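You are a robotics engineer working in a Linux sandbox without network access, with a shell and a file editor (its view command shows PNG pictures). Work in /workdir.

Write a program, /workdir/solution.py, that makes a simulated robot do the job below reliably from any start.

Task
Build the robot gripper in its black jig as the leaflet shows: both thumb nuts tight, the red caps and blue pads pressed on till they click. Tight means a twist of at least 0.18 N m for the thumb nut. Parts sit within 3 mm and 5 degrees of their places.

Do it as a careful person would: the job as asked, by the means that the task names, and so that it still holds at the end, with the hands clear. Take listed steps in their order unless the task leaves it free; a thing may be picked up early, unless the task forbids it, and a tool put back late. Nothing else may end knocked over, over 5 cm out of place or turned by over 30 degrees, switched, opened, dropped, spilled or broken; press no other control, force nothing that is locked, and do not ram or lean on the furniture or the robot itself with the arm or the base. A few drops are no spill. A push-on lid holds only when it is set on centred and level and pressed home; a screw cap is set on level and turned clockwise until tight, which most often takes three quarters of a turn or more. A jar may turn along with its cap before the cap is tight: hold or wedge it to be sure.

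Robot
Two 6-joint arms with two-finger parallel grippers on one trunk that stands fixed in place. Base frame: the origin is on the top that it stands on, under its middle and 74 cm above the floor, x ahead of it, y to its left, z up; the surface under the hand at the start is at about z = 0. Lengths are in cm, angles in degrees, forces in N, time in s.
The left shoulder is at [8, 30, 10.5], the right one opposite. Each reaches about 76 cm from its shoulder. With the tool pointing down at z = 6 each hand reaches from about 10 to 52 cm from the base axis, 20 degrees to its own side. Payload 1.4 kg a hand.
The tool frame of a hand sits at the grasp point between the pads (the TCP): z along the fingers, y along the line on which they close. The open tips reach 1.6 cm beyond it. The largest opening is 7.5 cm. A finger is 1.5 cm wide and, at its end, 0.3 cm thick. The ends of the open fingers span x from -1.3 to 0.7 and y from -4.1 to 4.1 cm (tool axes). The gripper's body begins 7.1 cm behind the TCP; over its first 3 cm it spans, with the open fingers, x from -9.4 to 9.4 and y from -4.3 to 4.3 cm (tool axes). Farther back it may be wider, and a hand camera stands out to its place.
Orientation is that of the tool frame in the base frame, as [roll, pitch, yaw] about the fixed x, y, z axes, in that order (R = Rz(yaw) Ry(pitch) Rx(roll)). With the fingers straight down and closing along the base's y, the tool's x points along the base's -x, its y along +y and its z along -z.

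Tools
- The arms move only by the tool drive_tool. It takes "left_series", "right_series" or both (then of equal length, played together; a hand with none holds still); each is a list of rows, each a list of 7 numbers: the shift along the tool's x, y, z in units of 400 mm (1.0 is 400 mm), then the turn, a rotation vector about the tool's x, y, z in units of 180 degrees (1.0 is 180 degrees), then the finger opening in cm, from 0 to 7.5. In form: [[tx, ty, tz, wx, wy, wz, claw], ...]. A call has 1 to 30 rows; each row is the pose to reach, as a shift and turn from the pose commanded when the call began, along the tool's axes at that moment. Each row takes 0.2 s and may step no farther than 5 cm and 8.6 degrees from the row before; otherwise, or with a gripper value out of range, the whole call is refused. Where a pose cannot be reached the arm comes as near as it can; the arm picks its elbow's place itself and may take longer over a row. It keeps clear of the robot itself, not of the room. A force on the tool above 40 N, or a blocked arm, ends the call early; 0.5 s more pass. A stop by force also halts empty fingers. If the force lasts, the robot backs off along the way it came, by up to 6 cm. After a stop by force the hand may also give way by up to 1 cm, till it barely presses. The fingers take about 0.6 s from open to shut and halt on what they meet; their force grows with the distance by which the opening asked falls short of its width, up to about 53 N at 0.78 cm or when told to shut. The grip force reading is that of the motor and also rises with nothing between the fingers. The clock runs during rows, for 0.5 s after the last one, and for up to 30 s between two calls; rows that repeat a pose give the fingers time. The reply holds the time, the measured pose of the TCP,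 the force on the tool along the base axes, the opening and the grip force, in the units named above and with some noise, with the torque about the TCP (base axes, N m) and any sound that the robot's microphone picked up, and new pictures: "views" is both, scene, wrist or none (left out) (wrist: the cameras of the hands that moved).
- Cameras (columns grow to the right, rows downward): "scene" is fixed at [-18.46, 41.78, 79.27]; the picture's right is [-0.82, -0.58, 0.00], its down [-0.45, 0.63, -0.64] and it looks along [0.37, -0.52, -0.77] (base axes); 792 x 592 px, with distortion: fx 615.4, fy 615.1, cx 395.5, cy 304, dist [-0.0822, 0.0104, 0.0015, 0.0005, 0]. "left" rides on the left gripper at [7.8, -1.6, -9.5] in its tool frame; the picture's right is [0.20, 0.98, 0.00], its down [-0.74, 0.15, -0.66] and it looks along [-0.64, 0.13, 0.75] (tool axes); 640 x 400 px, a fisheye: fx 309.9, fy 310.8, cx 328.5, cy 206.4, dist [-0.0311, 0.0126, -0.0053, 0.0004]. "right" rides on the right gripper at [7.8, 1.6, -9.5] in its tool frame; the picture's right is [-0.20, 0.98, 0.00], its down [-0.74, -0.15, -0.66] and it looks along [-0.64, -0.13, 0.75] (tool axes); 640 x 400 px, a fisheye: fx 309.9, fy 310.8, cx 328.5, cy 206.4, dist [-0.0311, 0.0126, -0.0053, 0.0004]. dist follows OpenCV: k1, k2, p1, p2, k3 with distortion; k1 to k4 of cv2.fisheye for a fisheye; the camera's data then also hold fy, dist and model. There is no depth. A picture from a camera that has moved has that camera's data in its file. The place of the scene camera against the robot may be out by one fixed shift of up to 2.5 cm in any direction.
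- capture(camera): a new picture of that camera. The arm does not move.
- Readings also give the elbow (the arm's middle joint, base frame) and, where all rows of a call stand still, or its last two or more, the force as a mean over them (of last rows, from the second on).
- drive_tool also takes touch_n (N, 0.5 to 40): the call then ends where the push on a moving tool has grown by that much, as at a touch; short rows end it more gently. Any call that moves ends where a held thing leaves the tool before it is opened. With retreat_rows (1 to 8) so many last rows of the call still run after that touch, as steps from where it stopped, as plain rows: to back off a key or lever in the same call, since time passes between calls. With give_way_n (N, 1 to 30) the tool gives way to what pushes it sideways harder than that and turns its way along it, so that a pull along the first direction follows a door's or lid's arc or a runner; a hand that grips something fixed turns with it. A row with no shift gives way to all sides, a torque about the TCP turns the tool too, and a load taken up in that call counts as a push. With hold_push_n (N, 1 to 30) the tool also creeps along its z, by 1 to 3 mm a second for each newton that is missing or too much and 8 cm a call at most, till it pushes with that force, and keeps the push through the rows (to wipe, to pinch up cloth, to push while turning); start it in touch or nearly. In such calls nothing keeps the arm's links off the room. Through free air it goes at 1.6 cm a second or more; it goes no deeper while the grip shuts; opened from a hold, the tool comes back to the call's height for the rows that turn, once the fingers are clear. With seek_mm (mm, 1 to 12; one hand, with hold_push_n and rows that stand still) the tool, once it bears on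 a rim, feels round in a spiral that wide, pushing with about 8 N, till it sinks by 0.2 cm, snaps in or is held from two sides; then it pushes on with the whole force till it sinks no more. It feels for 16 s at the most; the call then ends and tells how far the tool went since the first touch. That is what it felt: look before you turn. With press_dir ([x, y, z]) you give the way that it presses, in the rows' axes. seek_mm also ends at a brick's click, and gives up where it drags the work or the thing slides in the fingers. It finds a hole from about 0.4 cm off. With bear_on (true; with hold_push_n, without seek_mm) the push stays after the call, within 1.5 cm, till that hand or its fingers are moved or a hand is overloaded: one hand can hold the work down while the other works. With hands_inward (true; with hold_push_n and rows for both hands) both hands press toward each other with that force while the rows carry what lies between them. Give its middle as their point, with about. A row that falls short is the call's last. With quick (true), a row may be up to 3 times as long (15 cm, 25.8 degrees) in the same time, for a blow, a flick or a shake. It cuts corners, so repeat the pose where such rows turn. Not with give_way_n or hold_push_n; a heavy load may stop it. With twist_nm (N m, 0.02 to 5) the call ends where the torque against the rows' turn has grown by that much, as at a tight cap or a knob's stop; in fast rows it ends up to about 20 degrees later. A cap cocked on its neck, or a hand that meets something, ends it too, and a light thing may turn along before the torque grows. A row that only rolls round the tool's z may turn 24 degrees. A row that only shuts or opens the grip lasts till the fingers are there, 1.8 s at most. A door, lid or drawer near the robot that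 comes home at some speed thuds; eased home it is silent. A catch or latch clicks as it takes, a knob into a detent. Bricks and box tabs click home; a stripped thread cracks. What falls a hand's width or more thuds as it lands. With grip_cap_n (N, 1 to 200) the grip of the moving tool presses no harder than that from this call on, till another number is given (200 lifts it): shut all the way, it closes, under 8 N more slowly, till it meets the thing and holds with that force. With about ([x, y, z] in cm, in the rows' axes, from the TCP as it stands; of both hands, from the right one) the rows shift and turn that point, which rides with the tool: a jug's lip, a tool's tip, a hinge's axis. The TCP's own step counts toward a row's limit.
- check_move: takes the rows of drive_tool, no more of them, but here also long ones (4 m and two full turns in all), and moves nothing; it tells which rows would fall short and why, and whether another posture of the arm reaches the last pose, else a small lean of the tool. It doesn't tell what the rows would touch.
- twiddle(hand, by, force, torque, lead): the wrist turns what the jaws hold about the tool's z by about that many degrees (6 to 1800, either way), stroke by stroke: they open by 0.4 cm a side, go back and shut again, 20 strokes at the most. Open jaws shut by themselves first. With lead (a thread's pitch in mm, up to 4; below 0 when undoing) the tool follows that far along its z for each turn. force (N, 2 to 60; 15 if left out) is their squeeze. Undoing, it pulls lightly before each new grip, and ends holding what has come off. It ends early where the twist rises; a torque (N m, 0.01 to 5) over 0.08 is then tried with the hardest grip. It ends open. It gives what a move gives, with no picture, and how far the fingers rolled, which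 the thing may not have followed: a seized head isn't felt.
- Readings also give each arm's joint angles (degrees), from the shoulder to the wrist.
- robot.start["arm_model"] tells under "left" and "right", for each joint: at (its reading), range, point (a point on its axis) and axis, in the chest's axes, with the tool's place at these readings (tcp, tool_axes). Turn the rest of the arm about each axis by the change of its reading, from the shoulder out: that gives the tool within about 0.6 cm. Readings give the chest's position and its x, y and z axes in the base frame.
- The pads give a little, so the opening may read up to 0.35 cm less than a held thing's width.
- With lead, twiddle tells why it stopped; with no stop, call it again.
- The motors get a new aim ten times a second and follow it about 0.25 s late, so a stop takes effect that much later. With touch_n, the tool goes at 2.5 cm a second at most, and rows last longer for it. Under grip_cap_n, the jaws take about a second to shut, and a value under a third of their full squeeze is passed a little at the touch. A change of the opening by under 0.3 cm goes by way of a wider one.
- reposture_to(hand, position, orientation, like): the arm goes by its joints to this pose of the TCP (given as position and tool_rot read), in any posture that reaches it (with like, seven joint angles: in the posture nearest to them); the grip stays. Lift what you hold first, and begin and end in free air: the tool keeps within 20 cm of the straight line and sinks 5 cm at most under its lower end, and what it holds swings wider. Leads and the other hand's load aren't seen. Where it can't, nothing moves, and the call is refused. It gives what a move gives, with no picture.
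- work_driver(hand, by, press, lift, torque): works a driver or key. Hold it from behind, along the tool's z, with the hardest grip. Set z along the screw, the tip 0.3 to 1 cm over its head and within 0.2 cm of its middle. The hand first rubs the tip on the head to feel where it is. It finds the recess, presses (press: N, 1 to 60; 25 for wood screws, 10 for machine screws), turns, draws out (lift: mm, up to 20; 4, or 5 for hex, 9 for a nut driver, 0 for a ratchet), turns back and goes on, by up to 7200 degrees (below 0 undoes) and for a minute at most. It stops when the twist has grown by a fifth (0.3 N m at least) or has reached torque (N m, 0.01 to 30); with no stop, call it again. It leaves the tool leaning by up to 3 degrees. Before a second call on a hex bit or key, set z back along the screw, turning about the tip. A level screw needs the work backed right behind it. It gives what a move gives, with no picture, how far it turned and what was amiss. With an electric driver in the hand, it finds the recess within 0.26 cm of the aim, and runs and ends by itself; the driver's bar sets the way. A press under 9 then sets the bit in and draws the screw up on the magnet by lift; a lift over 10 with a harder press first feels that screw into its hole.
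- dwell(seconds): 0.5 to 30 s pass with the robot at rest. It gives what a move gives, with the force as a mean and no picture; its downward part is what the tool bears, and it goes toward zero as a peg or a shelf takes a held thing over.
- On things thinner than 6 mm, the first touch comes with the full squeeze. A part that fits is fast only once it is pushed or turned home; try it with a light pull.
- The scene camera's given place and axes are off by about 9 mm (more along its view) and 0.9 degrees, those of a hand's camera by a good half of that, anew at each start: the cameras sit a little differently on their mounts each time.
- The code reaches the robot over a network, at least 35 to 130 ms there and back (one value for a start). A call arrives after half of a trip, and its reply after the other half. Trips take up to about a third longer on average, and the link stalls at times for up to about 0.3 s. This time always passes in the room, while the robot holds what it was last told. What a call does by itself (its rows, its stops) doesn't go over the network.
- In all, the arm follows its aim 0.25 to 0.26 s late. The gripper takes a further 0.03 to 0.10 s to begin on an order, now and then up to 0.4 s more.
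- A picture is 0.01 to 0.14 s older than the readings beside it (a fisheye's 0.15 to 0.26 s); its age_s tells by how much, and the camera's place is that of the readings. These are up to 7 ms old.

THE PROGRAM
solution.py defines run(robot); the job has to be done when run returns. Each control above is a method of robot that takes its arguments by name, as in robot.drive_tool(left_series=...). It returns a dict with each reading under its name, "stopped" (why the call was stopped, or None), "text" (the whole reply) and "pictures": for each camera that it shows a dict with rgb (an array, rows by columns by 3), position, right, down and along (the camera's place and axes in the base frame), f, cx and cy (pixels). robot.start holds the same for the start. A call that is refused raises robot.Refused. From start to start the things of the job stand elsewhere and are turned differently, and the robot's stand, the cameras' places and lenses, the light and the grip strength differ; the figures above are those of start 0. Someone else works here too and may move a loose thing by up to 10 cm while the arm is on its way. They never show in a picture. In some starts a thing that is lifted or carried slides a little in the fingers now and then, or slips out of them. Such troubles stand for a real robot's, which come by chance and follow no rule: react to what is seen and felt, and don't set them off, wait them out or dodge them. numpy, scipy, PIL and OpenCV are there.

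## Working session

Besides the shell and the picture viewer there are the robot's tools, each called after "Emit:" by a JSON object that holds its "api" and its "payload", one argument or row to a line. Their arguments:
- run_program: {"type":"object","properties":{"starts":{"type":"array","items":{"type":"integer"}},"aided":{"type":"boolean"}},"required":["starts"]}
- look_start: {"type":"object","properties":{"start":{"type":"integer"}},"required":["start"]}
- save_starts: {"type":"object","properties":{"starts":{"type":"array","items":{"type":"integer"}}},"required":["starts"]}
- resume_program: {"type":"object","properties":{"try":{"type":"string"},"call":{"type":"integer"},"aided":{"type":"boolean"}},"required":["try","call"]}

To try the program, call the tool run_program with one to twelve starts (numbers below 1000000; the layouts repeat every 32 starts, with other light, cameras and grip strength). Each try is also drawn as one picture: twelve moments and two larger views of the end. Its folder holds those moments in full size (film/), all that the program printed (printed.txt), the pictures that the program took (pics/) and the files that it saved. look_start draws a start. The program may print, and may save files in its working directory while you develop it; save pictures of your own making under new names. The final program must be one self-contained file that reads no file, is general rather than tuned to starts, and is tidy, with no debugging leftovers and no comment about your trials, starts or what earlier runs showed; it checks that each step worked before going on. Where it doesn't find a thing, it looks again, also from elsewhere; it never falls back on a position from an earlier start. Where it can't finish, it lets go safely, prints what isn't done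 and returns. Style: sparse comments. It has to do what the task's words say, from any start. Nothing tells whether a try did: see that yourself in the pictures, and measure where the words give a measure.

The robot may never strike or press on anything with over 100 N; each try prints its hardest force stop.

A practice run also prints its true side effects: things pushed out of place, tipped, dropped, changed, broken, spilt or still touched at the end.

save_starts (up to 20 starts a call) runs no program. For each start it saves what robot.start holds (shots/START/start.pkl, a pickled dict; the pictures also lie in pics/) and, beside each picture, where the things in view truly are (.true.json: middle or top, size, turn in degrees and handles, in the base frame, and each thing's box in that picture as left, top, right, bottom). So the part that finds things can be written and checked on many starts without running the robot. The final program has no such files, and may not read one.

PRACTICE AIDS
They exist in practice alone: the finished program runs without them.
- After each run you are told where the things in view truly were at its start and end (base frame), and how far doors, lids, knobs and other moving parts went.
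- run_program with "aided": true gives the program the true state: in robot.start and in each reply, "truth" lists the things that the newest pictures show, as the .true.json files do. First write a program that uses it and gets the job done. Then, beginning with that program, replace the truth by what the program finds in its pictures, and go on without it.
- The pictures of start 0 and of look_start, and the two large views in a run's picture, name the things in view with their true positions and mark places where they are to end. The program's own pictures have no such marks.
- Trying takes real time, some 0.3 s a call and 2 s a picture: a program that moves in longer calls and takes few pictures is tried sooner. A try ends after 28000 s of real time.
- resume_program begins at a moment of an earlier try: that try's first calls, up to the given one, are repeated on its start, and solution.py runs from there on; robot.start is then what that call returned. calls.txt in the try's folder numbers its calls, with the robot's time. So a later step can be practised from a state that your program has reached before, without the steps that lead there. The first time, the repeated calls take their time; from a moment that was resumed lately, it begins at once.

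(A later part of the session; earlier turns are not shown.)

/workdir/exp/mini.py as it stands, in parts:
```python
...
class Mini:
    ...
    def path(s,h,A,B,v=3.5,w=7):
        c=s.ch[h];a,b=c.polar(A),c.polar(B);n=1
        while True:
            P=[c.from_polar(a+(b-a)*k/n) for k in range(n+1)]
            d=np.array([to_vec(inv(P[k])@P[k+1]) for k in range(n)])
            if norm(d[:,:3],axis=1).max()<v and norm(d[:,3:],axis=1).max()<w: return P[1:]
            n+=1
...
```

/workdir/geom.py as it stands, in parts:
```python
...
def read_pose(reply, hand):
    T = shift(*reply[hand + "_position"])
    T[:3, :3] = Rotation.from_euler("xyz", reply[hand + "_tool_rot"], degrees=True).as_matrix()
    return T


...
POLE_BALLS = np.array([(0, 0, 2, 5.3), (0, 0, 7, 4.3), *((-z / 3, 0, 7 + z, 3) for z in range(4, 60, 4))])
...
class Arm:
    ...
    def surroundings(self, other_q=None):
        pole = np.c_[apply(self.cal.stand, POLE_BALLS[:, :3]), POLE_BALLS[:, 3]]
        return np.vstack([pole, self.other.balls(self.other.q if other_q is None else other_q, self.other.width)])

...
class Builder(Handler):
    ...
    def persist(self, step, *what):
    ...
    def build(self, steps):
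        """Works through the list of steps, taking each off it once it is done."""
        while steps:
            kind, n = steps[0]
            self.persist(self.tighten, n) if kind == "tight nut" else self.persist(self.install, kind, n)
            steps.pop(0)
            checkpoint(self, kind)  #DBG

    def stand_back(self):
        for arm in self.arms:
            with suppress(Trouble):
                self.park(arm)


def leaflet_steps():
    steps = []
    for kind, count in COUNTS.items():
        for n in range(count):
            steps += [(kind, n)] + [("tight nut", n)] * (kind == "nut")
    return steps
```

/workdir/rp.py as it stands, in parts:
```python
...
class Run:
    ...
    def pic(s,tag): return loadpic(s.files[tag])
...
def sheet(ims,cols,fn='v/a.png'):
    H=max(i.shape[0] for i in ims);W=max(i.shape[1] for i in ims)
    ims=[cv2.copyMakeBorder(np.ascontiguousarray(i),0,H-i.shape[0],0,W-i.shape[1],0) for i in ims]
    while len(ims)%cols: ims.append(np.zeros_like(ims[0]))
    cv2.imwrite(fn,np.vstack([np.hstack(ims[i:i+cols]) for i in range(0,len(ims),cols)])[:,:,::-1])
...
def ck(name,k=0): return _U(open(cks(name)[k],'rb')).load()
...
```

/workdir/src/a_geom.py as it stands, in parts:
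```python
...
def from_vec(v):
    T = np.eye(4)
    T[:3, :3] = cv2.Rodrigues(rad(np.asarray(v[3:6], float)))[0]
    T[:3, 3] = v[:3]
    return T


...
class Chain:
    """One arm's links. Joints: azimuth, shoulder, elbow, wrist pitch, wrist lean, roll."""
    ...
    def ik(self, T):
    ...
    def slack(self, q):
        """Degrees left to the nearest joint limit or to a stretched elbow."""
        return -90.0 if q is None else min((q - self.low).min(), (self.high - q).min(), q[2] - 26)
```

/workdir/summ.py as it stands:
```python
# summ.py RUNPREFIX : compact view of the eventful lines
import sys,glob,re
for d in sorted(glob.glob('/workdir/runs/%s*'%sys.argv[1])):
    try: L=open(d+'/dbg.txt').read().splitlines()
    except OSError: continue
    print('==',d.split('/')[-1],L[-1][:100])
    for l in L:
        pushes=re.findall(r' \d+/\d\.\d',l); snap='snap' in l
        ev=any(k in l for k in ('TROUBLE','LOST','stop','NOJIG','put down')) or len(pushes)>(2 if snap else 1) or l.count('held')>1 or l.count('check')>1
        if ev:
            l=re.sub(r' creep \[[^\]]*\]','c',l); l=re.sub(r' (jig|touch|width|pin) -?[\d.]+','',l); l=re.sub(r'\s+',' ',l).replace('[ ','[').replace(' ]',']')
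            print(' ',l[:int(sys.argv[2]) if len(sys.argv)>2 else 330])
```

```bash
cd /workdir; nproc; free -g | head -2; python summ.py 018 170 | head -120
```

```text
2
               total        used        free      shared  buff/cache   available
Mem:               3           0           3           0           0           3
== 018_start10 RESULT DONE
   put down [-20. -15.] held 0.72 0.72 [-0.02 0.07 -0.15]
  right finger left p0 r0 s0 w1.6 [-30. 12.] seen 0.50 0.66 held 0.66 0.68 [0.08 0.01 2.31]c 4/0.0 [0.01 0.01 0.2] 3/0.5 [0.03 0.03 0.18] 12/0.0 [0.03 0.05 0.15] check 0.71
  pin left p0 r0 s0 w0.8 [26. -3.] seen 0.62 0.73 held 0.78 0.56 [-0.04 -0. -0.1]c 4/0.0 [-0.02 -0.07 0.77] 3/0.5 [0.01 -0. -0.16] check 0.74 0.75 25 [0.06 0.05 0.] @219
   put down [15. -12.] held 0.75 0.76 [0.11 0.1 -0.17]
  cover left p-8 r0 s18 w5.0 [-46. 4.] TROUBLE no clear way for the left arm
   [stop stopped in row 4 (left hand): the held thing left the tool; the commanded pose is now the measured one]
   [LOST [-46.96 6.18 0.] 5.454814184639529 0.0] TROUBLE the cover slipped out of the hand
   put down [-42. 21.] held 0.77 0.77 [-0.14 -0.01 -0.59]
   [stop stopped in row 21 (left hand): the torque grew by the amount asked; the commanded pose is now the measured one] 2255 nip [0.1 0.16 0.21 0.18 0.26 0.37 0.34] 2460 t
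   put down [-30. -6.] held 0.80 0.80 [-0.1 -0.03 -0.1]
   [stop stopped in row 21 (left hand): the torque grew by the amount asked; the commanded pose is now the measured one] 2255 nip [0.21 0.24 0.36 0.34] 2460 twist 0.34 heig
   put down [15. -6.] held 0.85 0.85 [-0.07 -0.05 0.03]
  cap left p8 r0 s0 w1.5 [5. 12.] seen 0.60 0.83 held 0.82 0.83 [-0.04 0.02 -0.01] NOJIGcc 4/0.0 [0. -0.03 0.12] 12/0.0 [-0. -0. -0.03] heard: snap NOJIG check 0.73 0.74 27
== 018_start13 RESULT GAVE UP ('cap', 3) no cap is to be found
   put down [-15. -7.] held 0.72 0.72 [-0.03 -0.01 0.]
  link right p0 r0 s0 w1.6 [28. -4.] seen 0.71 0.80 held 0.77 0.77 [0.03 -0. -0.45]c 4/0.0 [-0.09 -0.02 2.02] 3/0.5 [0.05 0.04 -0.08] check 0.80 0.81 84 [0.02 0.03 -0.41] @
   [stop stopped in row 21 (right hand): the torque grew by the amount asked; the commanded pose is now the measured on] 2255 nip [0.11 0.18 0.23 0.22 0.41 0.46] 2460 twist
   [stop stopped in row 21 (right hand): the torque grew by the amount asked; the commanded pose is now the measured on] 2255 nip [0.25 0.19 0.28 0.32 0.33 0.44 0.54] 2460 
   put down [30. -3.] held 0.85 0.85 [0.01 -0.01 0.05]
   put down [12. 12.] held 0.84 0.85 [0.03 -0.06 0.26]
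  cap right p0 r20 s0 w1.5 [26. 28.] TROUBLE the cap is not where it was
  cap right p8 r20 s0 w1.5 [26. 28.] TROUBLE the cap is not where it was
  cap right p30 r20 s0 w1.5 [26. 28.] seen 0.75 0.84 TROUBLE the jaws missed the cap
  cap right p15 r20 s0 w1.5 [26. 28.] TROUBLE the cap is not where it was TROUBLE no cap is to be found TROUBLE no cap is to be found TROUBLE no cap is to be found TROUBLE 
== 018_start14 RESULT DONE
   put down [-18. -6.] held 0.65 0.65 [0.09 0.19 -0.21]
  link right p15 r0 s0 w1.6 [41. 15.] seen 0.72 0.81 held 0.79 0.79 [-0.01 -0.05 -0.3]c 4/0.0 [-0.09 0.1 1.88] 3/0.5 [-0.08 0.13 1.75] 12/0.0 [-0.07 0.09 1.65] 4/0.8 [-0.12
   put down [12. -18.] held 0.79 0.79 [0.04 -0. -0.59]
   [stop stopped in row 21 (left hand): the torque grew by the amount asked; the commanded pose is now the measured one] 2255 nip [0.19 0.31 0.21 0.25 0.32 0.35 0.38] 2460 
  nut left p0 r0 s0 w2.5 [-26. 8.] TROUBLE the nut is not where it was
  nut left p15 r0 s0 w2.5 [-22. 11.] TROUBLE the nut is not where it was
   [stop stopped in row 20 (left hand): the torque grew by the amount asked; the commanded pose is now the measured one] 2255 nip [0.18 0.33 0.28 0.28 0.4 0.46] 2460 twist 
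  cap right p15 r0 s0 w1.5 [42. 7.] seen 0.75 0.84 held 0.71 0.78 [0.09 0.05 5.15] held 0.81 0.84 [-0.02 -0.04 -0.19]c 4/0.0 [0.07 -0.03 0.09] 12/0.0 [0.11 -0.09 -0.05] hea
  cap right p22 r0 s0 w1.5 [30. 8.] seen 0.75 0.84 held 0.84 0.85 [0. -0.01 -0.11]cc 4/0.0 [-0.09 -0.07 0.92] 12/0.0 [-0.09 -0.24 0.08] 6/0.5 [0. -0.24 -0.04] heard: snap c
== 018_start16 RESULT DONE
  link left p0 r0 s0 w1.6 [14. -15.] seen 0.71 0.79 held 0.77 0.76 [-0.01 -0.09 -0.51]c 4/0.0 [0.09 -0.01 2.18] 3/0.5 [0.02 -0.07 -0.] check 0.81 0.81 86 [0.03 -0.04 -0.25]
   [stop stopped in row 21 (left hand): the torque grew by the amount asked; the commanded pose is now the measured one] 2255 nip [0.15 0.23 0.27 0.37 0.43] 2460 twist 0.37
   [stop stopped in row 21 (left hand): the torque grew by the amount asked; the commanded pose is now the measured one] 2255 nip [0.27 0.23 0.28 0.37 0.28 0.42 0.46] 2460 
== 018_start17 RESULT DONE
   put down [18. -9.] held 0.74 0.74 [-0.03 -0.03 -0.27]
   [stop stopped in row 20 (right hand): the torque grew by the amount asked; the commanded pose is now the measured on] 2255 nip [0.08 0.17 0.22 0.22 0.32 0.38 0.36] 2460 
   [stop stopped in row 20 (right hand): the torque grew by the amount asked; the commanded pose is now the measured on] 2255 nip [0.18 0.17 0.4 0.49] 2460 twist 0.40 heigh
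== 018_start18 RESULT DONE
   put down [-18. -10.] held 0.73 0.73 [-0.06 -0.09 0.68]
  pin right p0 r0 s0 w0.8 [19. 9.] seen 0.59 0.74 held 0.75 0.50 [-0.13 -0.08 0.21]cc 4/0.0 [0.04 0. 0.72] 3/0.5 [0.03 -0.03 -0.19] check 0.69 0.71 26 [-0.1 0.05 -0.02] @16
  link right p30 r0 s0 w1.6 [26. 20.] seen 0.69 0.78 held 0.70 0.71 [-0. -0.04 -0.77]c 4/0.0 [-0.05 0.04 1.67] 3/0.5 [-0.08 0.07 0.01] check 0.80 0.81 58 [-0.01 0.07 0.12] 
   put down [-12. -15.] held 0.77 0.77 [0.01 -0.02 0.17] TROUBLE the cover lies askew in the hand
   [stop stopped in row 20 (right hand): the torque grew by the amount asked; the commanded pose is now the measured on] 2255 nip [0.13 0.25 0.25 0.28 0.31 0.33 0.38 0.42] 
   [stop stopped in row 20 (right hand): the torque grew by the amount asked; the commanded pose is now the measured on] 2255 nip [0.18 0.21 0.45 0.36] 2460 twist 0.36 heig
  pad right p30 r0 s0 w1.5 [39. 18.] seen 0.75 0.84 held 0.83 0.85 [0.06 -0.05 -0.95]c 4/0.0 [-0.05 0.11 1.43] 12/0.0 [-0.02 0.26 1.41] 6/0.5 [-0.03 0.6 1.42] 16/0.0 [-0.03
   put down [15. 3.] held 0.84 0.84 [0.01 -0.08 0.06]
   [stop out of reach] TROUBLE out of reach
   [stop out of reach] TROUBLE out of reach
   put down [21. -12.] held 0.78 0.73 [0.08 0.07 -0.09]
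== 018_start19 RESULT DONE
   put down [-17. 3.] held 0.66 0.66 [-0.05 -0. -0.66]
   put down [-15. -0.] held 0.69 0.69 [-0.07 -0.09 -0.58]
  right finger right p0 r0 s0 w1.6 [-18. 0.] seen 0.59 0.68 held 0.68 0.68 [0.03 -0.05 -0.08]c 4/0.0 [0.05 -0.03 0.24] 3/0.5 [0.12 -0.06 0.15] check 0.65 0.68 264 [0.02 -0.
   [stop stopped in row 20 (right hand): the torque grew by the amount asked; the commanded pose is now the measured on] 2255 nip [0.1 0.24 0.3 0.27 0.34 0.53 0.48 0.42 0.4
  nut right p0 r0 s0 w2.5 [-14. -19.] seen 0.67 0.76 held 0.72 0.76 [0.12 0.04 -0.39]cc 4/0.0 [-0.03 0.01 0.13] 3/0.5 [-0.03 -0.04 0.14] check 0.75 0.76 51 [0.01 0.04 0.03]
   [stop stopped in row 20 (right hand): the torque grew by the amount asked; the commanded pose is now the measured on] 2255 nip [0.27 0.19 0.42 0.52 0.59 0.47 0.74 0.49 0
   [stop out of reach]
   [stop out of reach]
   [stop out of reach]
   [stop out of reach]
   [stop out of reach]
   [stop out of reach]
   [stop out of reach] TROUBLE a fingertip landed on something
   [stop out of reach]
   [stop out of reach]
   [stop out of reach]
   [stop out of reach]
   [stop out of reach]
   [stop out of reach]
   [stop out of reach]
   [stop out of reach] TROUBLE a fingertip landed on something
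   [stop out of reach]
   [stop out of reach]
   [stop out of reach]
   [stop out of reach]
   [stop out of reach]
   [stop out of reach]
   [stop out of reach]
   [stop out of reach]
   [stop out of reach] TROUBLE a fingertip landed on something
   [stop out of reach]
   [stop out of reach]
   put down [21. -24.] held 0.83 0.84 [0.08 0.07 -0.11]
== 018_start21 RESULT DONE
  palm right p8 r0 s0 w5.0 [-12. -22.] seen 0.65 0.75 held 0.65 0.66 [0.1 0.19 2.94]c 4/0.0 [-0.02 -0.02 0.44] 3/0.5 [0.1 0.02 0.13] check 0.68 0.68 285 [0.04 0.04 -0.58] @
   put down [-40. 3.] held 0.70 0.70 [-0.04 0.04 -0.27]
  nut left p15 r0 s0 w2.5 [-26. 2.] seen 0.70 0.79 held 0.78 0.80 [0.13 0.08 -0.21]cc 4/0.0 [-0.03 0.01 0.43] 3/0.5 [0.01 -0.13 0.08] check 0.79 0.80 50 [0.04 0.05 0.11] @3
   [stop stopped in row 21 (right hand): the torque grew by the amount asked; the commanded pose is now the measured on] 2255 nip [0.24 0.29 0.24 0.22 0.25 0.42 0.4] 2460 t
   [stop stopped in row 20 (left hand): the torque grew by the amount asked; the commanded pose is now the measured one] 2255 nip [0.14 0.21 0.38 0.35] 2460 twist 0.35 heig
  pad right p8 r0 s0 w1.5 [11. -21.] seen 0.75 0.84 held 0.81 0.84 [-0.06 -0.04 -0.13]c 4/0.0 [-0.07 0.19 1.41] 12/0.0 [-0.07 0.17 1.27] 6/0.5 [-0.09 0.17 1.22] 16/0.0 [-0.
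== 018_start22 RESULT DONE
  palm left p15 r0 s0 w5.0 [-34. 20.] seen 0.61 0.70 held 0.69 0.69 [0.03 0.01 0.08]c 4/0.0 [0.07 0.09 0.5] 3/0.5 [-0.07 0.06 -0.11] check 0.68 0.68 277 [0.01 0.06 0.11] @5
   put down [-18. -18.] held 0.78 0.78 [-0.04 -0. 0.47]
  link right p-8 r0 s0 w1.6 [25. -15.] TROUBLE the link is not where it was
  link right p8 r10 s-33 w1.6 [3. 12.] seen 0.71 0.81 TROUBLE the jaws missed the link
  link right p8 r10 s-33 w1.6 [2. 12.] seen 0.52 0.82 TROUBLE there is no room for the hand
   put down [-15. -6.] held 0.19 0.37 [0.3 0.51 19.29]
  cover right p0 r0 s0 w5.0 [-30. -23.] seen 0.71 0.80 held 0.76 0.77 [-0.02 -0.03 -6.77] held 0.77 0.78 [-0.01 0.02 -0.44]cc 4/0.0 [-0.02 0.06 -0.1] check 0.77 0.69 183 [-
   [stop stopped in row 22 (right hand): the torque grew by the amount asked; the commanded pose is now the measured on] 2255 nip [0.25 0.23 0.33 0.31 0.31 0.34 0.4] 2460 t
  nut left p15 r0 s0 w2.5 [-40. 4.] seen 0.69 0.78 held 0.82 0.83 [0.1 0.01 -0.48]cc 4/0.0 [-0.09 -0.01 0.16] 3/0.5 [-0.09 -0.01 0.13] check 0.82 0.83 50 [0.07 -0.02 0.] @5
   [stop stopped in row 20 (right hand): the torque grew by the amount asked; the commanded pose is now the measured on] 2255 nip [0.13 0.35 0.27 0.36 0.4] 2460 twist 0.36 
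== 018_start25 RESULT DONE
   put down [-27. 6.] held 0.64 0.64 [0.03 -0.03 -0.02]
   put down [-30. -1.] held 0.71 0.70 [-0.06 0.06 -0.23]
   [stop stopped in row 21 (right hand): the torque grew by the amount asked; the commanded pose is now the measured on] 2255 nip [0.16 0.29 0.2 0.28 0.32 0.47 0.35] 2460 t
   [stop stopped in row 20 (left hand): the torque grew by the amount asked; the commanded pose is now the measured one] 2255 nip [0.28 0.21 0.32 0.44 0.43] 2460 twist 0.43
  cap right p0 r0 s0 w1.5 [5. 14.] TROUBLE the cap is not where it was
   put down [15. 6.] held 0.84 0.84 [0.02 0.01 -0.02]
== 018_start26 RESULT DONE
   put down [-9. -19.] held 0.72 0.73 [-0.04 0.02 -0.06]
   put down [-7. -21.] held 0.70 0.70 [0.04 -0.01 -0.05]
   [stop out of reach] TROUBLE out of reach
   [stop out of reach] TROUBLE out of reach
   put down [-6. -21.] held 0.74 0.77 [0.12 0.12 0.36]
```

```bash
cd /workdir; cat calls.py rp.py dry.py sf.py; ls runs | tail -30
```

```text
# calls.py run a b [t]: list calls a..b
from rp import *
r=Run(sys.argv[1]); a,b=int(sys.argv[2]),int(sys.argv[3])
for n,name,kw,rep,t in r.log['calls'][a-1:b]:
    h='left' if 'left_series' in kw else 'right'
    rows=kw.get(h+'_series',[])
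    if name!='drive_tool': print(n,name,kw); continue
    print(n,h[0],len(rows),{k:v for k,v in kw.items() if k not in ('left_series','right_series','views','press_dir')},kw['views'][0],'t%.1f'%rep['time'],np.array(rep[h+'_position']),'F',np.array(rep[h+'_contact_force']),'w',rep[h+'_grip_width'],'%.1fs'%t,rep['stopped'] or '')
    if len(sys.argv)>4: print('     ',[l for l in rep['text'].splitlines() if not l.startswith(('left_','right_','chest','time'))])
from geom import *
import pickle,json,glob,os,time,sys
from collections import Counter
np.set_printoptions(precision=2,suppress=True,linewidth=200)
def loadpic(fn):
    d=json.load(open(fn[:-4]+'.json')); d['rgb']=cv2.imread(fn)[:,:,::-1].copy(); return d
class Run:
    def __init__(s,name):
        s.dir=name if os.path.isdir(name) else sorted(glob.glob(f'/workdir/runs/{name}'))[-1]
        s.log=pickle.load(open(s.dir+'/log.pkl','rb'))
        files=sorted((f for f in glob.glob(s.dir+'/pics/*.png') if not os.path.basename(f).startswith('000')),key=lambda f:int(os.path.basename(f).split('_')[0]))
        s.files={}
        tags=[]
        for n,name,kw,r,t in s.log['calls']:
            if name=='capture': tags.append((n,kw['camera']))
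            elif kw.get('views')=='wrist': tags+= [(n,h) for h in ('left','right') if h+'_series' in kw]
        files=files[len(files)-len(tags):]
        s.files=dict(zip(tags,files)); s.calls={c[0]:c for c in s.log['calls']}
    def pic(s,tag): return loadpic(s.files[tag])
    def scout(s):
        class R: pass
        r=R(); r.start=dict(s.log['calls'][0][3]); r.start['pictures']={c:loadpic(f'{s.dir}/pics/000_{c}.png') for c in ('scene','left','right') if os.path.exists(f'{s.dir}/pics/000_{c}.png')}
        sc=Scout(r); sc.cal.adopt(s.log['x']); sc.cal.cov=s.log['cov']; sc.cal.prior=np.linalg.inv(sc.cal.cov); sc.cal.mean=sc.cal.x.copy(); return sc
    def view(s,sc,k):
        tag,state,width,x,held=s.log['views'][k]
        arm=sc.arms[state[0]]; rep=dict(s.calls[tag[0]][3]); rep['pictures']={tag[1]:s.pic(tag)}
        arm.note(rep); arm.other.note(rep); arm.lash=state[2]; arm.held=held and Thing(*held)
        v=View(arm); v.tag=tag; return v
def sheet(ims,cols,fn='v/a.png'):
    H=max(i.shape[0] for i in ims);W=max(i.shape[1] for i in ims)
    ims=[cv2.copyMakeBorder(np.ascontiguousarray(i),0,H-i.shape[0],0,W-i.shape[1],0) for i in ims]
    while len(ims)%cols: ims.append(np.zeros_like(ims[0]))
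    cv2.imwrite(fn,np.vstack([np.hstack(ims[i:i+cols]) for i in range(0,len(ims),cols)])[:,:,::-1])
import geom
Thing.__setstate__=lambda t,d:(t.__dict__.update(d),setattr(t,'shape',SHAPES[t.kind])) and None
class _U(pickle.Unpickler):
    def persistent_load(s,n): return getattr(geom,n,None) or geom.Scout
def cks(name):
    d=sorted(glob.glob(f'/workdir/runs/{name}'))[-1]
    return sorted(glob.glob(d+'/ck_*.pkl'),key=lambda f:int(f.split('_')[-1][:-4]))
def ck(name,k=0): return _U(open(cks(name)[k],'rb')).load()
WANTED=["palm","left finger","right finger","rack","cover"]+["link"]*4+["nut","pad"]*2+["cap"]*4
# planning dry run on stored maps: perfect arm, perfect sight
import os; os.environ['OPENBLAS_NUM_THREADS']='1'
from t_why import *
import geom, io, contextlib, traceback
geom.checkpoint=lambda *a:None
class Rob:
    class Refused(Exception): pass
    def __init__(s,b):
        s.b=b; s.rows=s.calls=s.pics=0; s.state={'stopped':None,'text':'','time':0}
        for a in b.arms: s.set(a.name,a.reading,a.width)
        s.start=s.state; s.next_width=None
    def set(s,h,T,w): s.state={**s.state,h+'_position':list(T[:3,3]),h+'_tool_rot':list(Rotation.from_matrix(T[:3,:3]).as_euler('xyz',degrees=True)),h+'_grip_width':w,h+'_torque':[0,0,.4],'stopped':None}
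    def drive_tool(s,views=None,**kw):
        s.calls+=1; s.pics+=views=='wrist'
        for h in ('left','right'):
            if h+'_series' in kw:
                R=np.array(kw[h+'_series']);s.rows+=len(R);P=[np.eye(4)]+[from_vec(r[:6]*(40,40,40,180,180,180)) for r in R]
                d=np.array([to_vec(inv(a)@b) for a,b in zip(P,P[1:])]);assert norm(d[:,:3],axis=1).max()<5 and norm(d[:,3:],axis=1).max()<8.6,d
                T=read_pose(s.state,h)@P[-1]
                if 'hold_push_n' in kw: T=T@shift(*np.array(kw['press_dir'])*s.sink)
                s.set(h,T,R[-1,6] or s.next_width)
        if 'twist_nm' in kw: return {**s.state,'stopped':'twist'}
        return s.state
class V:
    def __init__(s,arm): s.arm=arm
    def find_parts(s): pass
geom.View=V
class Dry(Builder):
    def sight(s,view,thing): return thing
    def feel_held(s,view,m=0): s.robot.sink=0; return 0
    def sight_jig(s,view,o=()): pass
    def inspect(s,view,thing): return True
    def take_hold(s,arm,grasp,thing,tool): s.robot.next_width=grasp.width; s.robot.sink=.45; super().take_hold(arm,grasp,thing,tool)
    def put_down(s,*a): s.relays+=1; super().put_down(*a)
    def push_home(s,arm,tool):
        s.robot.sink=arm.tool[2,3]-tool[2,3]; arm.press(4); return True
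    def tighten(s,n):
        nut=s.part('nut',n); hands=[NutHand(a,nut) for a in s.arms]; s.spans+=[[int(h.first-h.last) for h in hands]]
        hand=max(hands,key=lambda h:min(h.first-h.last,150)-40*h.arm.resting); arm=hand.arm
        s.park(arm.other); arm.travel(hand.at(hand.first-30,1.4),hand.WIDE); s.robot.next_width=2.5; hand.screw_down(); arm.rise(2.5)
if __name__=='__main__':
  for n in map(int,sys.argv[1:]):
    s=load(n); s.__class__=Dry; s.tried=Counter(); s.robot=Rob(s); s.relays=0; s.spans=[]
    for a in s.arms: a.robot=s.robot; a.heard=''
    steps=leaflet_steps(); t=time.process_time(); f=io.StringIO()
    try:
        with contextlib.redirect_stdout(f): s.build(steps); s.stand_back()
    except Exception: print(traceback.format_exc()[-600:])
    txt=f.getvalue(); open('v/dry%d.txt'%n,'w').write(txt)
    print(n,'left',steps[:1],'relays',s.relays,'spans',s.spans,'calls',s.robot.calls,'rows',s.robot.rows,'cpu %.0f'%(time.process_time()-t),[l.split('TROUBLE')[1][:50] for l in txt.splitlines() if 'TROUBLE' in l][:4],flush=True)
# sf.py run callA callB ... : show fits drawn over the pictures of these calls (local call numbers)
from rp import *
def drawn(r,tag,scale=2,kinds=None,crop=None):
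    im=r.pic(tag)['rgb']; im=cv2.resize(im,None,fx=scale,fy=scale,interpolation=cv2.INTER_CUBIC)
    txt=[]
    for t,kind,pose,sup,seen,uv,w in r.log['fits']:
        if t==tag and (kinds is None or kind in kinds):
            for p,ww in zip(uv,w):
                cv2.circle(im,tuple(int(x) for x in np.round((p+.5)*scale-.5)),1,(0,255,0) if ww>.5 else (255,0,255),-1)
            txt.append('%s %.2f'%(kind,sup))
    if crop: x0,y0,x1,y1=[int(c*scale) for c in crop]; im=im[y0:y1,x0:x1].copy()
    cv2.putText(im,'%s %s'%(tag[0],' '.join(txt[-4:])),(4,14),0,.5,(255,255,0),1)
    return im
if __name__=='__main__':
    r=Run(sys.argv[1])
    if len(sys.argv)==2:
        for tag in r.files: print(tag[0],tag[1][0],[(k,round(s,2)) for t,k,p,s,*_ in r.log['fits'] if t==tag][-3:])
    else:
        tags=[t for a in sys.argv[2:] for t in r.files if t[0]==int(a)]
        sheet([drawn(r,t,2,crop=(130,0,530,330)) for t in tags],2)
016_start0
016_start10
016_start11
016_start15
016_start19
016_start2
016_start20
016_start24
016_start30
016_start31
016_start5
016_start7
017_start1
017_start12
017_start13
017_start4
017_start6
017_start8
018_start10
018_start13
018_start14
018_start16
018_start17
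018_start18
018_start19
018_start21
018_start22
018_start25
018_start26
018_start27
```

```bash
cd /workdir; cat > src/z_run.py <<'EOF'


def run(robot):
    cv2.setNumThreads(1)
    builder, steps = Builder(robot), leaflet_steps()
    try:
        builder.persist(builder.get_ready, tries=2)
        builder.build(steps)
    except Trouble as trouble:
        print("Stopped: %s. Not done: %s." % (trouble, ", ".join("%s %d" % (kind, n + 1) for kind, n in steps)))
    finally:
        builder.stand_back()
EOF
cat > mkfinal.sh <<'EOF'
#!/bin/bash
# the tidy single file
cat src/0_head.txt src/[a-z]_*.py | grep -v '#DBG$' > ${1:-solution.py}; python -c "import ast,sys;ast.parse(open('${1:-solution.py}').read())"
EOF
chmod +x mkfinal.sh
grep -n "out of reach" runs/018_start19/dbg.txt | head -3; grep -n -B3 -A30 "out of reach" runs/018_start19/dbg.txt | cut -c1-220 | head -60; grep -n -B3 -A3 "out of reach" runs/018_start18/dbg.txt runs/018_start26/dbg.txt| cut -c1-260
```

```text
29:   [stop out of reach]
30:   [stop out of reach]
31:   [stop out of reach]
26-cap right p0 r0 s0 w1.5 [ 39. -12.] seen 0.73 0.82 touch 0.05 width 1.39 held 0.84 0.84 [ 0.03  0.02 -0.  ] jig 0.84 creep [ 0.02 -0.01 -0.12] 4/0.0 [-0.02 -0.02  0.12]  12/0.0 [-0.05 -0.   -0.01] heard: snap jig 0.83
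27-cap right p0 r0 s0 w1.5 [19. 10.] seen 0.72 0.82 touch -0.02 width 1.41 held 0.77 0.77 [ 0.04  0.   -0.  ] jig 0.84 creep [-0.03 -0.02 -0.03] 4/0.0 [0.   0.06 0.11]  12/0.0 [-0.03  0.03 -0.05] heard: snap jig 0.84 che
28-cap right p-15 r0 s0 w1.5 [  2. -21.] seen 0.68 0.77
29:   [stop out of reach]
30:   [stop out of reach]
31:   [stop out of reach]
32:   [stop out of reach]
33:   [stop out of reach]
34:   [stop out of reach]
35:   [stop out of reach] touch 2.15 TROUBLE a fingertip landed on something
36-cap right p30 r0 s0 w1.5 [30. 17.] seen 0.72 0.81 touch 0.00 width 1.39 held 0.82 0.84 [-0.01 -0.02 -0.19] jig 0.81 creep [0.02 0.02 0.17] 4/0.0 [-0.   -0.04  0.76]  12/0.0 [-0.03 -0.07  0.02] heard: snap jig 0.81 che
37-cap right p-15 r0 s0 w1.5 [  2. -21.] seen 0.65 0.74
38:   [stop out of reach]
39:   [stop out of reach]
40:   [stop out of reach]
41:   [stop out of reach]
42:   [stop out of reach]
43:   [stop out of reach]
44:   [stop out of reach]
45:   [stop out of reach] touch 2.37 TROUBLE a fingertip landed on something
46-cap right p-15 r0 s0 w1.5 [  2. -21.] seen 0.68 0.78
47:   [stop out of reach]
48:   [stop out of reach]
49:   [stop out of reach]
50:   [stop out of reach]
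51:   [stop out of reach]
52:   [stop out of reach]
53:   [stop out of reach]
54:   [stop out of reach]
55:   [stop out of reach] touch 2.66 TROUBLE a fingertip landed on something
56-cap right p-8 r10 s0 w1.5 [  2. -21.] seen 0.71 0.80
57:   [stop out of reach] touch 0.05
58:   [stop out of reach] width 1.41
59-  put down [ 21. -24.] held 0.83 0.84 [ 0.08  0.07 -0.11]
60-cap right p0 r0 s0 w1.5 [ 21. -24.] seen 0.74 0.83 touch 0.04 width 1.39 held 0.83 0.83 [0.06 0.03 0.  ] jig 0.84 creep [-0.   -0.04  0.02] 4/0.0 [-0.03 -0.    0.11]  12/0.0 [-0.09  0.   -0.02] heard: snap jig 0.84 ch
61-RESULT DONE
runs/018_start18/dbg.txt-29-cap right p0 r0 s0 w1.5 [26.  3.] seen 0.73 0.82 touch -0.02 width 1.40 held 0.83 0.84 [-0.04 -0.05  0.02] jig 0.85 creep [-0.04 -0.02  0.16] 4/0.0 [-0.08  0.02  0.1 ]  12/0.0 [-0.1   0.   -0.05] heard: snap jig 0.85 check 0.72 0.72
runs/018_start18/dbg.txt-30-cap right p8 r0 s0 w1.5 [ 3. 13.] seen 0.75 0.83 touch -0.03 width 1.40 held 0.83 0.84 [-0.09 -0.05 -0.04] jig 0.84 creep [ 0.01 -0.11 -0.12] creep [ 0.01 -0.05  0.13] 4/0.0 [ 0.01 -0.05  0.11]  12/0.0 [-0.   -0.07 -0.03] heard: sna
runs/018_start18/dbg.txt-31-cap right p-15 r0 s0 w1.5 [ 13. -22.]
runs/018_start18/dbg.txt:32:   [stop out of reach] TROUBLE out of reach
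runs/018_start18/dbg.txt-33-cap right p-15 r0 s0 w1.5 [ 13. -22.]
runs/018_start18/dbg.txt:34:   [stop out of reach] TROUBLE out of reach
runs/018_start18/dbg.txt-35-cap right p-15 r10 s0 w1.5 [ 13. -22.] seen 0.65 0.73 touch 0.05 width 1.40
runs/018_start18/dbg.txt-36-  put down [ 21. -12.] held 0.78 0.73 [ 0.08  0.07 -0.09]
runs/018_start18/dbg.txt-37-cap right p0 r0 s0 w1.5 [ 21. -12.] seen 0.75 0.84 touch -0.01 width 1.40 held 0.75 0.81 [-0.01 -0.02  1.5 ] jig 0.85 creep [ 0.   -0.06  0.14] 4/0.0 [-0.06  0.04  0.09]  12/0.0 [-0.06  0.01 -0.04] heard: snap jig 0.85 check 0.70 0.
--
runs/018_start26/dbg.txt-14-link right p0 r0 s0 w1.6 [-4. 14.] seen 0.70 0.79 touch -0.01 width 1.51 held 0.79 0.79 [ 0.04 -0.05 -0.18] jig 0.85 creep [-0.01 -0.02  0.08] 4/0.0 [-0.02  0.02  0.08]  jig 0.84 check 0.81 0.82 71 [ 0.    0.   -0.25]  @269
runs/018_start26/dbg.txt-15-link right p15 r0 s0 w1.6 [10. 14.] seen 0.71 0.80 touch -0.01 width 1.51 held 0.77 0.77 [-0.02 -0.02 -0.39] jig 0.84 creep [0.08 0.04 0.09] creep [-0.05  0.05  0.21] 4/0.0 [-0.03  0.    0.08]  jig 0.84 check 0.82 0.82 76 [ 0.02  0.
runs/018_start26/dbg.txt-16-link left p30 r0 s0 w1.6 [  7. -19.]
runs/018_start26/dbg.txt:17:   [stop out of reach] TROUBLE out of reach
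runs/018_start26/dbg.txt-18-link left p30 r0 s0 w1.6 [  7. -19.]
runs/018_start26/dbg.txt:19:   [stop out of reach] TROUBLE out of reach
runs/018_start26/dbg.txt-20-link right p0 r10 s0 w1.6 [  7. -19.] seen 0.73 0.83 touch 0.04 width 1.51
runs/018_start26/dbg.txt-21-  put down [ -6. -21.] held 0.74 0.77 [0.12 0.12 0.36]
runs/018_start26/dbg.txt-22-link right p0 r0 s0 w1.6 [ -6. -21.] seen 0.70 0.79 touch 0.05 width 1.51 held 0.74 0.74 [ 0.07 -0.07 -0.28] jig 0.84 creep [ 0.11 -0.05 -0.07] creep [-0.   -0.03  0.02] 4/0.0 [-0.03  0.02  0.08]  jig 0.84 check 0.81 0.82 89 [-0.02 
```

```bash
cd /workdir; cat > t_oor.py <<'EOF'
from rp import *
for name in sys.argv[1:]:
    r=Run(name); prev=None;k=0
    for n,nm,kw,rep,t in r.log['calls']:
        if 'out of reach' in rep.get('text',''):
            h='left' if 'left_series' in kw else 'right'
            rows=np.array(kw[h+'_series']); c=Chain(1 if h=='left' else -1)
            T0=read_pose(prev,h); qs=[c.ik(T0@from_vec(x[:6]*(40,40,40,180,180,180))) for x in rows]
            print(name,n,h,len(rows),'q0',c.ik(T0),'qend',qs[-1],'got',c.ik(read_pose(rep,h)),'minslack',min(c.slack(q) for q in qs), np.array(rep[h+'_joint angles']))
            if k<2: print('    ',[l for l in rep['text'].splitlines() if 'reach' in l])
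            k+=1
            if k>5: break
        if h_:=rep.get('left_position'): prev=rep
EOF
python t_oor.py 018_start19 018_start18 018_start26
```

```text
018_start19 648 right 1 q0 [-64.9  -13.77 140.56  69.36   7.36 -22.62] qend [-65.05 -13.68 140.75  69.77   6.76 -22.17] got [-64.9  -13.78 140.57  69.32   7.45 -22.62] minslack 18.227497142091096 [-64.9 -13.7   0.  140.6  69.3  82.5  22.6]
     ["right hand out of reach, approached as far as the arm can: row 1 (row 1: the arm would meet the robot's body; short by 0.4 cm and 1.0 degrees)"]
018_start19 649 right 1 q0 [-64.9  -13.78 140.57  69.32   7.45 -22.62] qend [-65.05 -13.68 140.75  69.76   6.78 -22.18] got [-64.89 -13.81 140.59  69.33   7.46 -22.64] minslack 18.237350798588466 [-64.9 -13.7   0.  140.6  69.3  82.5  22.6]
     ["right hand out of reach, approached as far as the arm can: row 1 (row 1: the arm would meet the robot's body; short by 0.4 cm and 1.0 degrees)"]
018_start19 650 right 1 q0 [-64.89 -13.81 140.59  69.33   7.46 -22.64] qend [-65.04 -13.68 140.75  69.76   6.78 -22.18] got [-64.89 -13.81 140.59  69.33   7.46 -22.64] minslack 18.235972386710117 [-64.9 -13.7   0.  140.6  69.3  82.5  22.6]
018_start19 651 right 1 q0 [-64.89 -13.81 140.59  69.33   7.46 -22.64] qend [-65.04 -13.68 140.75  69.76   6.78 -22.18] got [-64.92 -13.7  140.56  69.35   7.49 -22.59] minslack 18.235972386710117 [-64.9 -13.7   0.  140.6  69.3  82.5  22.6]
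018_start19 652 right 2 q0 [-64.92 -13.7  140.56  69.35   7.49 -22.59] qend [-64.46 -12.6  144.39  64.99   6.92 -22.75] got [-64.92 -13.69 140.57  69.32   7.49 -22.59] minslack 20.788868514393812 [-64.9 -13.7   0.  140.6  69.3  82.5  22.6]
018_start19 653 right 2 q0 [-64.92 -13.69 140.57  69.32   7.49 -22.59] qend [-65.02 -11.56 143.41  64.36   7.46 -22.49] got [-64.92 -13.69 140.57  69.32   7.49 -22.59] minslack 21.133419285533833 [-64.9 -13.7   0.  140.6  69.3  82.5  22.6]
018_start18 675 right 20 q0 [ -1.65   5.3  108.29  60.23   0.7    0.94] qend [-78.28 -16.09 138.29  72.18   6.22 -27.42] got [-78.14 -17.38 135.    76.68   6.39 -27.51] minslack 7.672826113177706 [-78.2 -17.4   0.  135.   76.7  83.6  27.5]
     ["right hand out of reach, approached as far as the arm can: row 18 (row 18: the arm would meet the robot's body; short by 1.5 cm and 0.0 degrees)"]
018_start18 676 right 5 q0 [-78.14 -17.38 135.    76.68   6.39 -27.51] qend [-78.5  -16.09 138.29  72.18   6.26 -27.44] got [-78.37 -17.35 134.98  76.66   6.4  -27.57] minslack 7.428787334272414 [-78.3 -17.4   0.  135.   76.7  83.6  27.6]
     ["right hand out of reach, approached as far as the arm can: row 3 (row 3: the arm would meet the robot's body; short by 1.7 cm and 0.0 degrees)"]
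018_start26 298 left 20 q0 [  3.24 -20.01  99.75  79.96  -0.38  -0.23] qend [-82.39  31.08  82.57  34.67   2.58   4.81] got [-81.16  29.82  78.77  40.08   2.4    4.92] minslack 9.80530595280571 [81.2 29.8  0.  78.8 40.  92.4  4.9]
     ['left hand out of reach, approached as far as the arm can: row 17 (row 17: the arm would meet the other arm; short by 1.1 cm and 1.0 degrees)']
018_start26 299 left 5 q0 [-81.16  29.82  78.77  40.08   2.4    4.92] qend [-82.58  31.16  82.49  34.63   2.62   4.81] got [-81.21  29.95  79.19  38.54   2.51   4.91] minslack 47.91081390206905 [81.2 30.   0.  79.1 38.6 92.5  4.9]
     ['left hand out of reach, approached as far as the arm can: row 2 (row 2: the arm would meet the other arm; short by 1.1 cm and 1.0 degrees)']
```

```bash
cd /workdir; cat > t_oor2.py <<'EOF'
from rp import *
out=[]
for d in sorted(glob.glob('runs/01[78]_*')):
    r=Run(d); s=ck(os.path.basename(d),-1)
    for n,nm,kw,rep,t in r.log['calls']:
        if nm!='drive_tool': continue
        h='left' if 'left_series' in kw else 'right'
        a=s.arms[h=='right']
        a.q=a.chain.ik(read_pose(rep,h)); a.other.q=a.other.chain.ik(read_pose(rep,a.other.name)); a.other.width=rep[a.other.name+'_grip_width']
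        balls=a.balls(a.q,rep[h+'_grip_width']); own,hand,moving=balls[:7],balls[13:],balls[2:]
        ar=a.surroundings(); np_=len(POLE_BALLS)
        g=lambda a,b:(cdist(a[:, :3], b[:, :3]) - a[:, 3:] - b[:, 3])
        A,B,C=g(hand,own),g(moving,ar[:np_]),g(moving,ar[np_:])
        out.append((A.min(),B.min(),C.min(),'out of reach' in rep['text'],d[5:],n,np.unravel_index(A.argmin(),A.shape),np.unravel_index(C.argmin(),C.shape),a.q))
for k in range(3):
    print('col',k); last=None;c=0
    for o in sorted(out,key=lambda o:o[k]):
        key=(o[4],o[5]//15)
        if key==last: continue
        last=key; print('  %.2f'%o[k],o[3],o[4],o[5],[int(x) for x in o[6+(k==2)]],o[8].round()); c+=1
        if c>13: break
print([(round(o[0],1),round(o[2],1),o[4],o[5]) for o in out if o[3]][::3])
EOF
python t_oor2.py
```

```text
col 0
  0.39 False 018_start10 698 [10, 1] [  0. -20. 146.  68.  10. -44.]
  0.52 False 018_start10 689 [10, 1] [ -1. -22. 143.  72.  10. -43.]
  0.54 False 018_start10 690 [10, 1] [ -0. -22. 143.  72.  10. -44.]
  0.81 False 018_start10 687 [10, 1] [ -0. -22. 142.  74.  10. -44.]
  0.83 False 018_start10 691 [10, 1] [ -0. -22. 142.  74.  10. -44.]
  0.86 False 018_start10 688 [10, 1] [ -1. -21. 142.  73.  10. -44.]
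  0.93 False 018_start10 348 [2, 2] [-15.  -4. 130.  63.   1. -10.]
  0.97 False 018_start10 686 [10, 1] [ -0. -22. 141.  75.  10. -44.]
  1.09 False 018_start10 104 [10, 1] [  2. -27. 148.  61.  -0. -48.]
  1.09 False 018_start10 346 [2, 2] [-15.  -5. 126.  69.   1. -10.]
  1.10 False 018_start25 321 [11, 1] [-35. -27. 148.  58.  -3. -38.]
  1.11 False 018_start10 685 [10, 1] [  0. -23. 141.  76.  11. -44.]
  1.11 False 018_start10 699 [24, 1] [  0. -22. 139.  77.  10. -44.]
  1.12 False 018_start10 100 [10, 1] [  3. -27. 145.  65.  -1. -49.]
col 1
  0.49 False 018_start10 351 [2, 2] [-125.    4.  110.   51.  -17.  -47.]
  0.72 False 018_start10 362 [2, 1] [-125.    6.  112.   48.  -17.  -47.]
  1.07 False 018_start10 353 [2, 1] [-125.    7.  115.   43.  -17.  -47.]
  1.13 False 018_start10 522 [0, 6] [ 88.  28.  91.  60.  -0. -75.]
  1.18 False 018_start10 354 [2, 1] [-125.    7.  115.   43.  -18.  -47.]
  1.22 False 018_start10 524 [0, 6] [ 88.  29.  90.  60.  -0. -75.]
  1.28 False 018_start10 543 [11, 1] [-80.  -5. 132.  54.  -1.  75.]
  1.28 False 018_start10 371 [2, 2] [-126.   13.  113.   55.   -1.  -49.]
  1.41 False 018_start10 542 [11, 1] [-79.  -5. 133.  53.  -1.  75.]
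  1.45 False 018_start10 367 [2, 2] [-126.   13.  113.   55.   -1.  -48.]
  1.46 False 018_start10 518 [0, 6] [ 89.  28.  87.  64.  -0. -74.]
  1.47 False 018_start10 368 [2, 2] [-126.   13.  113.   54.   -1.  -48.]
  1.50 False 018_start10 539 [11, 1] [-79.  -5. 133.  53.  -1.  75.]
  1.51 False 018_start10 540 [11, 1] [-79.  -5. 134.  52.  -1.  75.]
col 2
  0.78 False 018_start21 17 [32, 3] [-77.  43.  40.  76.   3. -11.]
  1.85 True 018_start26 298 [10, 6] [-81.  30.  79.  40.   2.   5.]
  2.63 False 018_start26 344 [32, 1] [85. 43. 64. 70.  0. 47.]
  2.88 False 017_start6 18 [34, 4] [-76.  46.  33.  74.  -1.  16.]
  2.91 False 018_start26 346 [32, 1] [85. 44. 67. 67.  1. 47.]
  3.19 False 018_start26 343 [32, 1] [84. 42. 61. 74.  0. 47.]
  3.21 False 018_start26 350 [16, 1] [85. 43. 68. 66.  1. 47.]
  3.49 False 017_start12 14 [13, 5] [-70.  34.  57.  76.  -8.  97.]
  3.80 False 017_start1 295 [10, 37] [75. 44. 57. 72.  3. 22.]
  3.82 False 017_start1 303 [10, 37] [75. 45. 57. 72.  3. 22.]
  3.93 False 017_start13 6 [13, 3] [-72.  46.  39.  82.  17.  78.]
  4.07 False 018_start13 6 [13, 3] [-72.  45.  40.  81.  17.  78.]
  4.31 False 018_start16 20 [25, 3] [ 76.  38.  58.  54.  -3. -21.]
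  4.38 False 017_start1 297 [23, 1] [75. 45. 63. 65.  4. 22.]
[(np.float64(17.0), np.float64(26.3), '017_start12', 422), (np.float64(2.3), np.float64(45.4), '018_start19', 648), (np.float64(2.3), np.float64(45.4), '018_start19', 651), (np.float64(2.4), np.float64(45.6), '018_start19', 654), (np.float64(2.4), np.float64(45.5), '018_start19', 685), (np.float64(2.4), np.float64(45.5), '018_start19', 688), (np.float64(2.6), np.float64(45.5), '018_start19', 695), (np.float64(2.6), np.float64(45.5), '018_start19', 698), (np.float64(2.6), np.float64(45.5), '018_start19', 701), (np.float64(1.5), np.float64(47.0), '018_start19', 710), (np.float64(20.9), np.float64(1.9), '018_start26', 299)]
```

```bash
cd /workdir; python calls.py 018_start19 644 656; python calls.py 018_start19 700 714;  python calls.py 018_start18 674 686; python calls.py 017_start12 421 423 t | cut -c1-400; python - <<'EOF'
from rp import *
r=Run('018_start19'); print([t for t in r.files if 640<t[0]<720])
r2=Run('018_start18'); print([t for t in r2.files if 670<t[0]<690])
sheet([r.pic(t)['rgb'] for t in r.files if t[0] in range(644,650)][:2]+[r2.pic(t)['rgb'] for t in r2.files if t[0] in range(674,680)][:2],2)
EOF
```

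```text
644 r 6 {} w t1285.7 [ 34.49 -29.68   7.67] F [-0.3 -0.5 -1.3] w 2.39 3.7s 
645 r 11 {} w t1289.8 [ 12.8  -36.35   6.95] F [ 0.8  0.2 -0.2] w 2.79 3.1s 
646 r 3 {} n t1291.2 [ 13.14 -36.05   4.69] F [ 0.1 -1.1  1.9] w 2.79 1.0s 
647 r 1 {} n t1292.1 [ 13.03 -36.03   4.66] F [3.6 1.9 0.8] w 2.77 0.5s 
648 r 1 {} n t1293.0 [ 13.06 -36.03   4.66] F [ 2.2 -0.6  3.4] w 2.77 0.5s 
649 r 1 {} n t1293.8 [ 13.06 -36.02   4.66] F [ 2.9 -0.8  2.8] w 2.77 0.5s 
650 r 1 {} n t1294.7 [ 13.06 -36.02   4.66] F [ 2.1 -1.1  3.2] w 2.77 0.5s 
651 r 1 {} n t1295.5 [ 13.06 -36.02   4.66] F [ 2.7 -0.4  2.9] w 2.77 0.5s 
652 r 2 {} n t1296.4 [ 13.06 -36.02   4.65] F [2.5 0.2 2.2] w 2.77 0.5s 
653 r 2 {} n t1297.2 [ 13.06 -36.02   4.65] F [ 2.  -0.6  3. ] w 2.77 0.5s 
654 r 5 {'hold_push_n': 3} n t1298.1 [ 13.09 -36.03   4.61] F [ 1.1 -0.1  2.3] w 2.77 0.5s 
655 r 2 {} n t1299.1 [ 13.09 -36.03   4.61] F [ 1.9 -0.6  2.3] w 2.77 0.6s 
656 r 1 {} n t1300.0 [ 13.09 -35.96   4.79] F [ 2.3 -0.1 -1.3] w 2.79 0.5s 
700 r 1 {} n t1360.2 [ 12.87 -36.35   5.24] F [ 0.4 -1.6  1.9] w 2.77 0.6s 
701 r 3 {} n t1361.1 [ 12.87 -36.35   5.24] F [ 1.  -0.6  3.4] w 2.77 0.6s 
702 r 3 {} n t1361.9 [ 12.88 -36.35   5.11] F [ 0.6 -1.9  1.6] w 2.77 0.6s 
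703 r 5 {'hold_push_n': 3} n t1362.8 [ 12.88 -36.35   5.11] F [ 0.7 -1.1  2.5] w 2.77 0.6s 
704 r 2 {} n t1363.8 [ 12.88 -36.34   5.11] F [ 1.8 -0.6  1.6] w 2.77 0.7s 
705 r 1 {} n t1364.7 [ 12.85 -36.36   5.21] F [ 1.   1.  -2.6] w 2.77 0.5s 
706 r 2 {} n t1365.8 [ 12.63 -36.38   6.78] F [-0.4  0.4 -1.7] w 2.77 0.6s 
707 r 22 {} w t1373.8 [ 12.7  -35.7    6.53] F [ 0.  -0.3  0.1] w 2.98 5.5s 
708 r 2 {} n t1375.4 [ 12.61 -36.02   4.63] F [0.4 0.9 1.4] w 2.98 1.0s 
709 r 1 {} n t1376.3 [ 12.71 -35.95   4.63] F [ 1.4 -1.2 -0.6] w 2.98 0.6s 
710 r 2 {} n t1377.3 [ 12.44 -35.81   3.22] F [ 0.9 -0.7  0.6] w 2.98 0.7s 
711 r 1 {} n t1378.2 [ 12.37 -35.78   2.95] F [-0.7 -0.1 -0.1] w 2.98 0.4s 
712 r 5 {'hold_push_n': 3} n t1379.9 [ 12.4  -35.81   2.49] F [ 0.7 -0.1  5.6] w 2.96 1.4s 
713 r 1 {} n t1380.7 [ 12.36 -35.8    2.52] F [ 0.5  0.1 -0.7] w 2.98 0.7s 
714 r 1 {} n t1381.6 [ 12.35 -35.77   2.55] F [-0.4 -0.3  0.1] w 2.98 0.6s 
674 r 6 {} w t1303.8 [ 33.5  -30.66   8.12] F [-0.3  0.3  0.5] w 2.38 1.8s 
675 r 20 {} w t1309.2 [ 11.63 -37.98   7.65] F [ 2.  -2.6  1.4] w 2.78 3.3s 
676 r 5 {} w t1311.5 [ 11.61 -38.02   7.65] F [1.7 1.8 0.2] w 2.78 2.3s 
677 r 28 {} w t1321.1 [ 12.72 -37.24   6.09] F [-0.3 -1.2  1. ] w 2.94 6.4s 
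678 r 2 {} n t1322.2 [ 12.25 -36.99   4.45] F [-0.7 -0.8  0.8] w 2.94 0.7s 
679 r 2 {} n t1323.2 [ 11.7  -36.85   2.67] F [-0.4  0.6  1.4] w 2.94 1.1s 
680 r 1 {} n t1323.9 [ 11.7  -36.83   2.68] F [0.3 0.7 0.7] w 2.94 0.6s 
681 r 5 {'hold_push_n': 3} n t1325.5 [ 11.72 -36.85   2.33] F [1.  1.1 4.7] w 2.92 1.4s 
682 r 1 {} n t1326.3 [ 11.73 -36.82   2.35] F [-0.7 -0.3  0.7] w 2.94 0.6s 
683 r 1 {} n t1327.0 [ 11.55 -36.82   2.48] F [-0.5  0.8 -0.3] w 2.94 0.6s 
684 r 1 {} n t1327.8 [ 11.45 -36.93   2.64] F [-0.1  0.3 -1.1] w 2.94 0.5s 
685 r 1 {} n t1328.6 [ 11.58 -36.83   2.68] F [-1.4 -0.1 -0.1] w 2.94 0.5s 
686 r 1 {} n t1329.8 [ 11.6  -36.85   2.68] F [-0.4 -0.7 -0.1] w 1.94 0.8s 
421 r 1 {} n t851.6 [26.29 -6.71  6.34] F [-0.5 -1.2 -3.7] w 2.37 2.0s 
      ["right joints allow a turn about the tool's z of: [180.0, -60.0]"]
422 r 2 {} n t853.0 [26.34 -6.59  6.29] F [ 0.8  0.3 -0.6] w 3.27 2.6s 
      ["right hand out of reach, approached as far as the arm can: row 1 (row 1: the arm can't take that pose from this posture; short by 0.0 cm and 3.0 degrees)", "right joints allow a turn about the tool's z of: [190.0, -50.0]"]
423 r 3 {} n t854.3 [26.37 -6.71  7.  ] F [-0.7 -1.7 -1. ] w 3.27 0.5s 
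      ["right joints allow a turn about the tool's z of: [180.0, -60.0]"]
[(644, 'right'), (645, 'right'), (658, 'right'), (670, 'right'), (680, 'right'), (681, 'right'), (694, 'right'), (707, 'right')]
[(674, 'right'), (675, 'right'), (676, 'right'), (677, 'right')]
```

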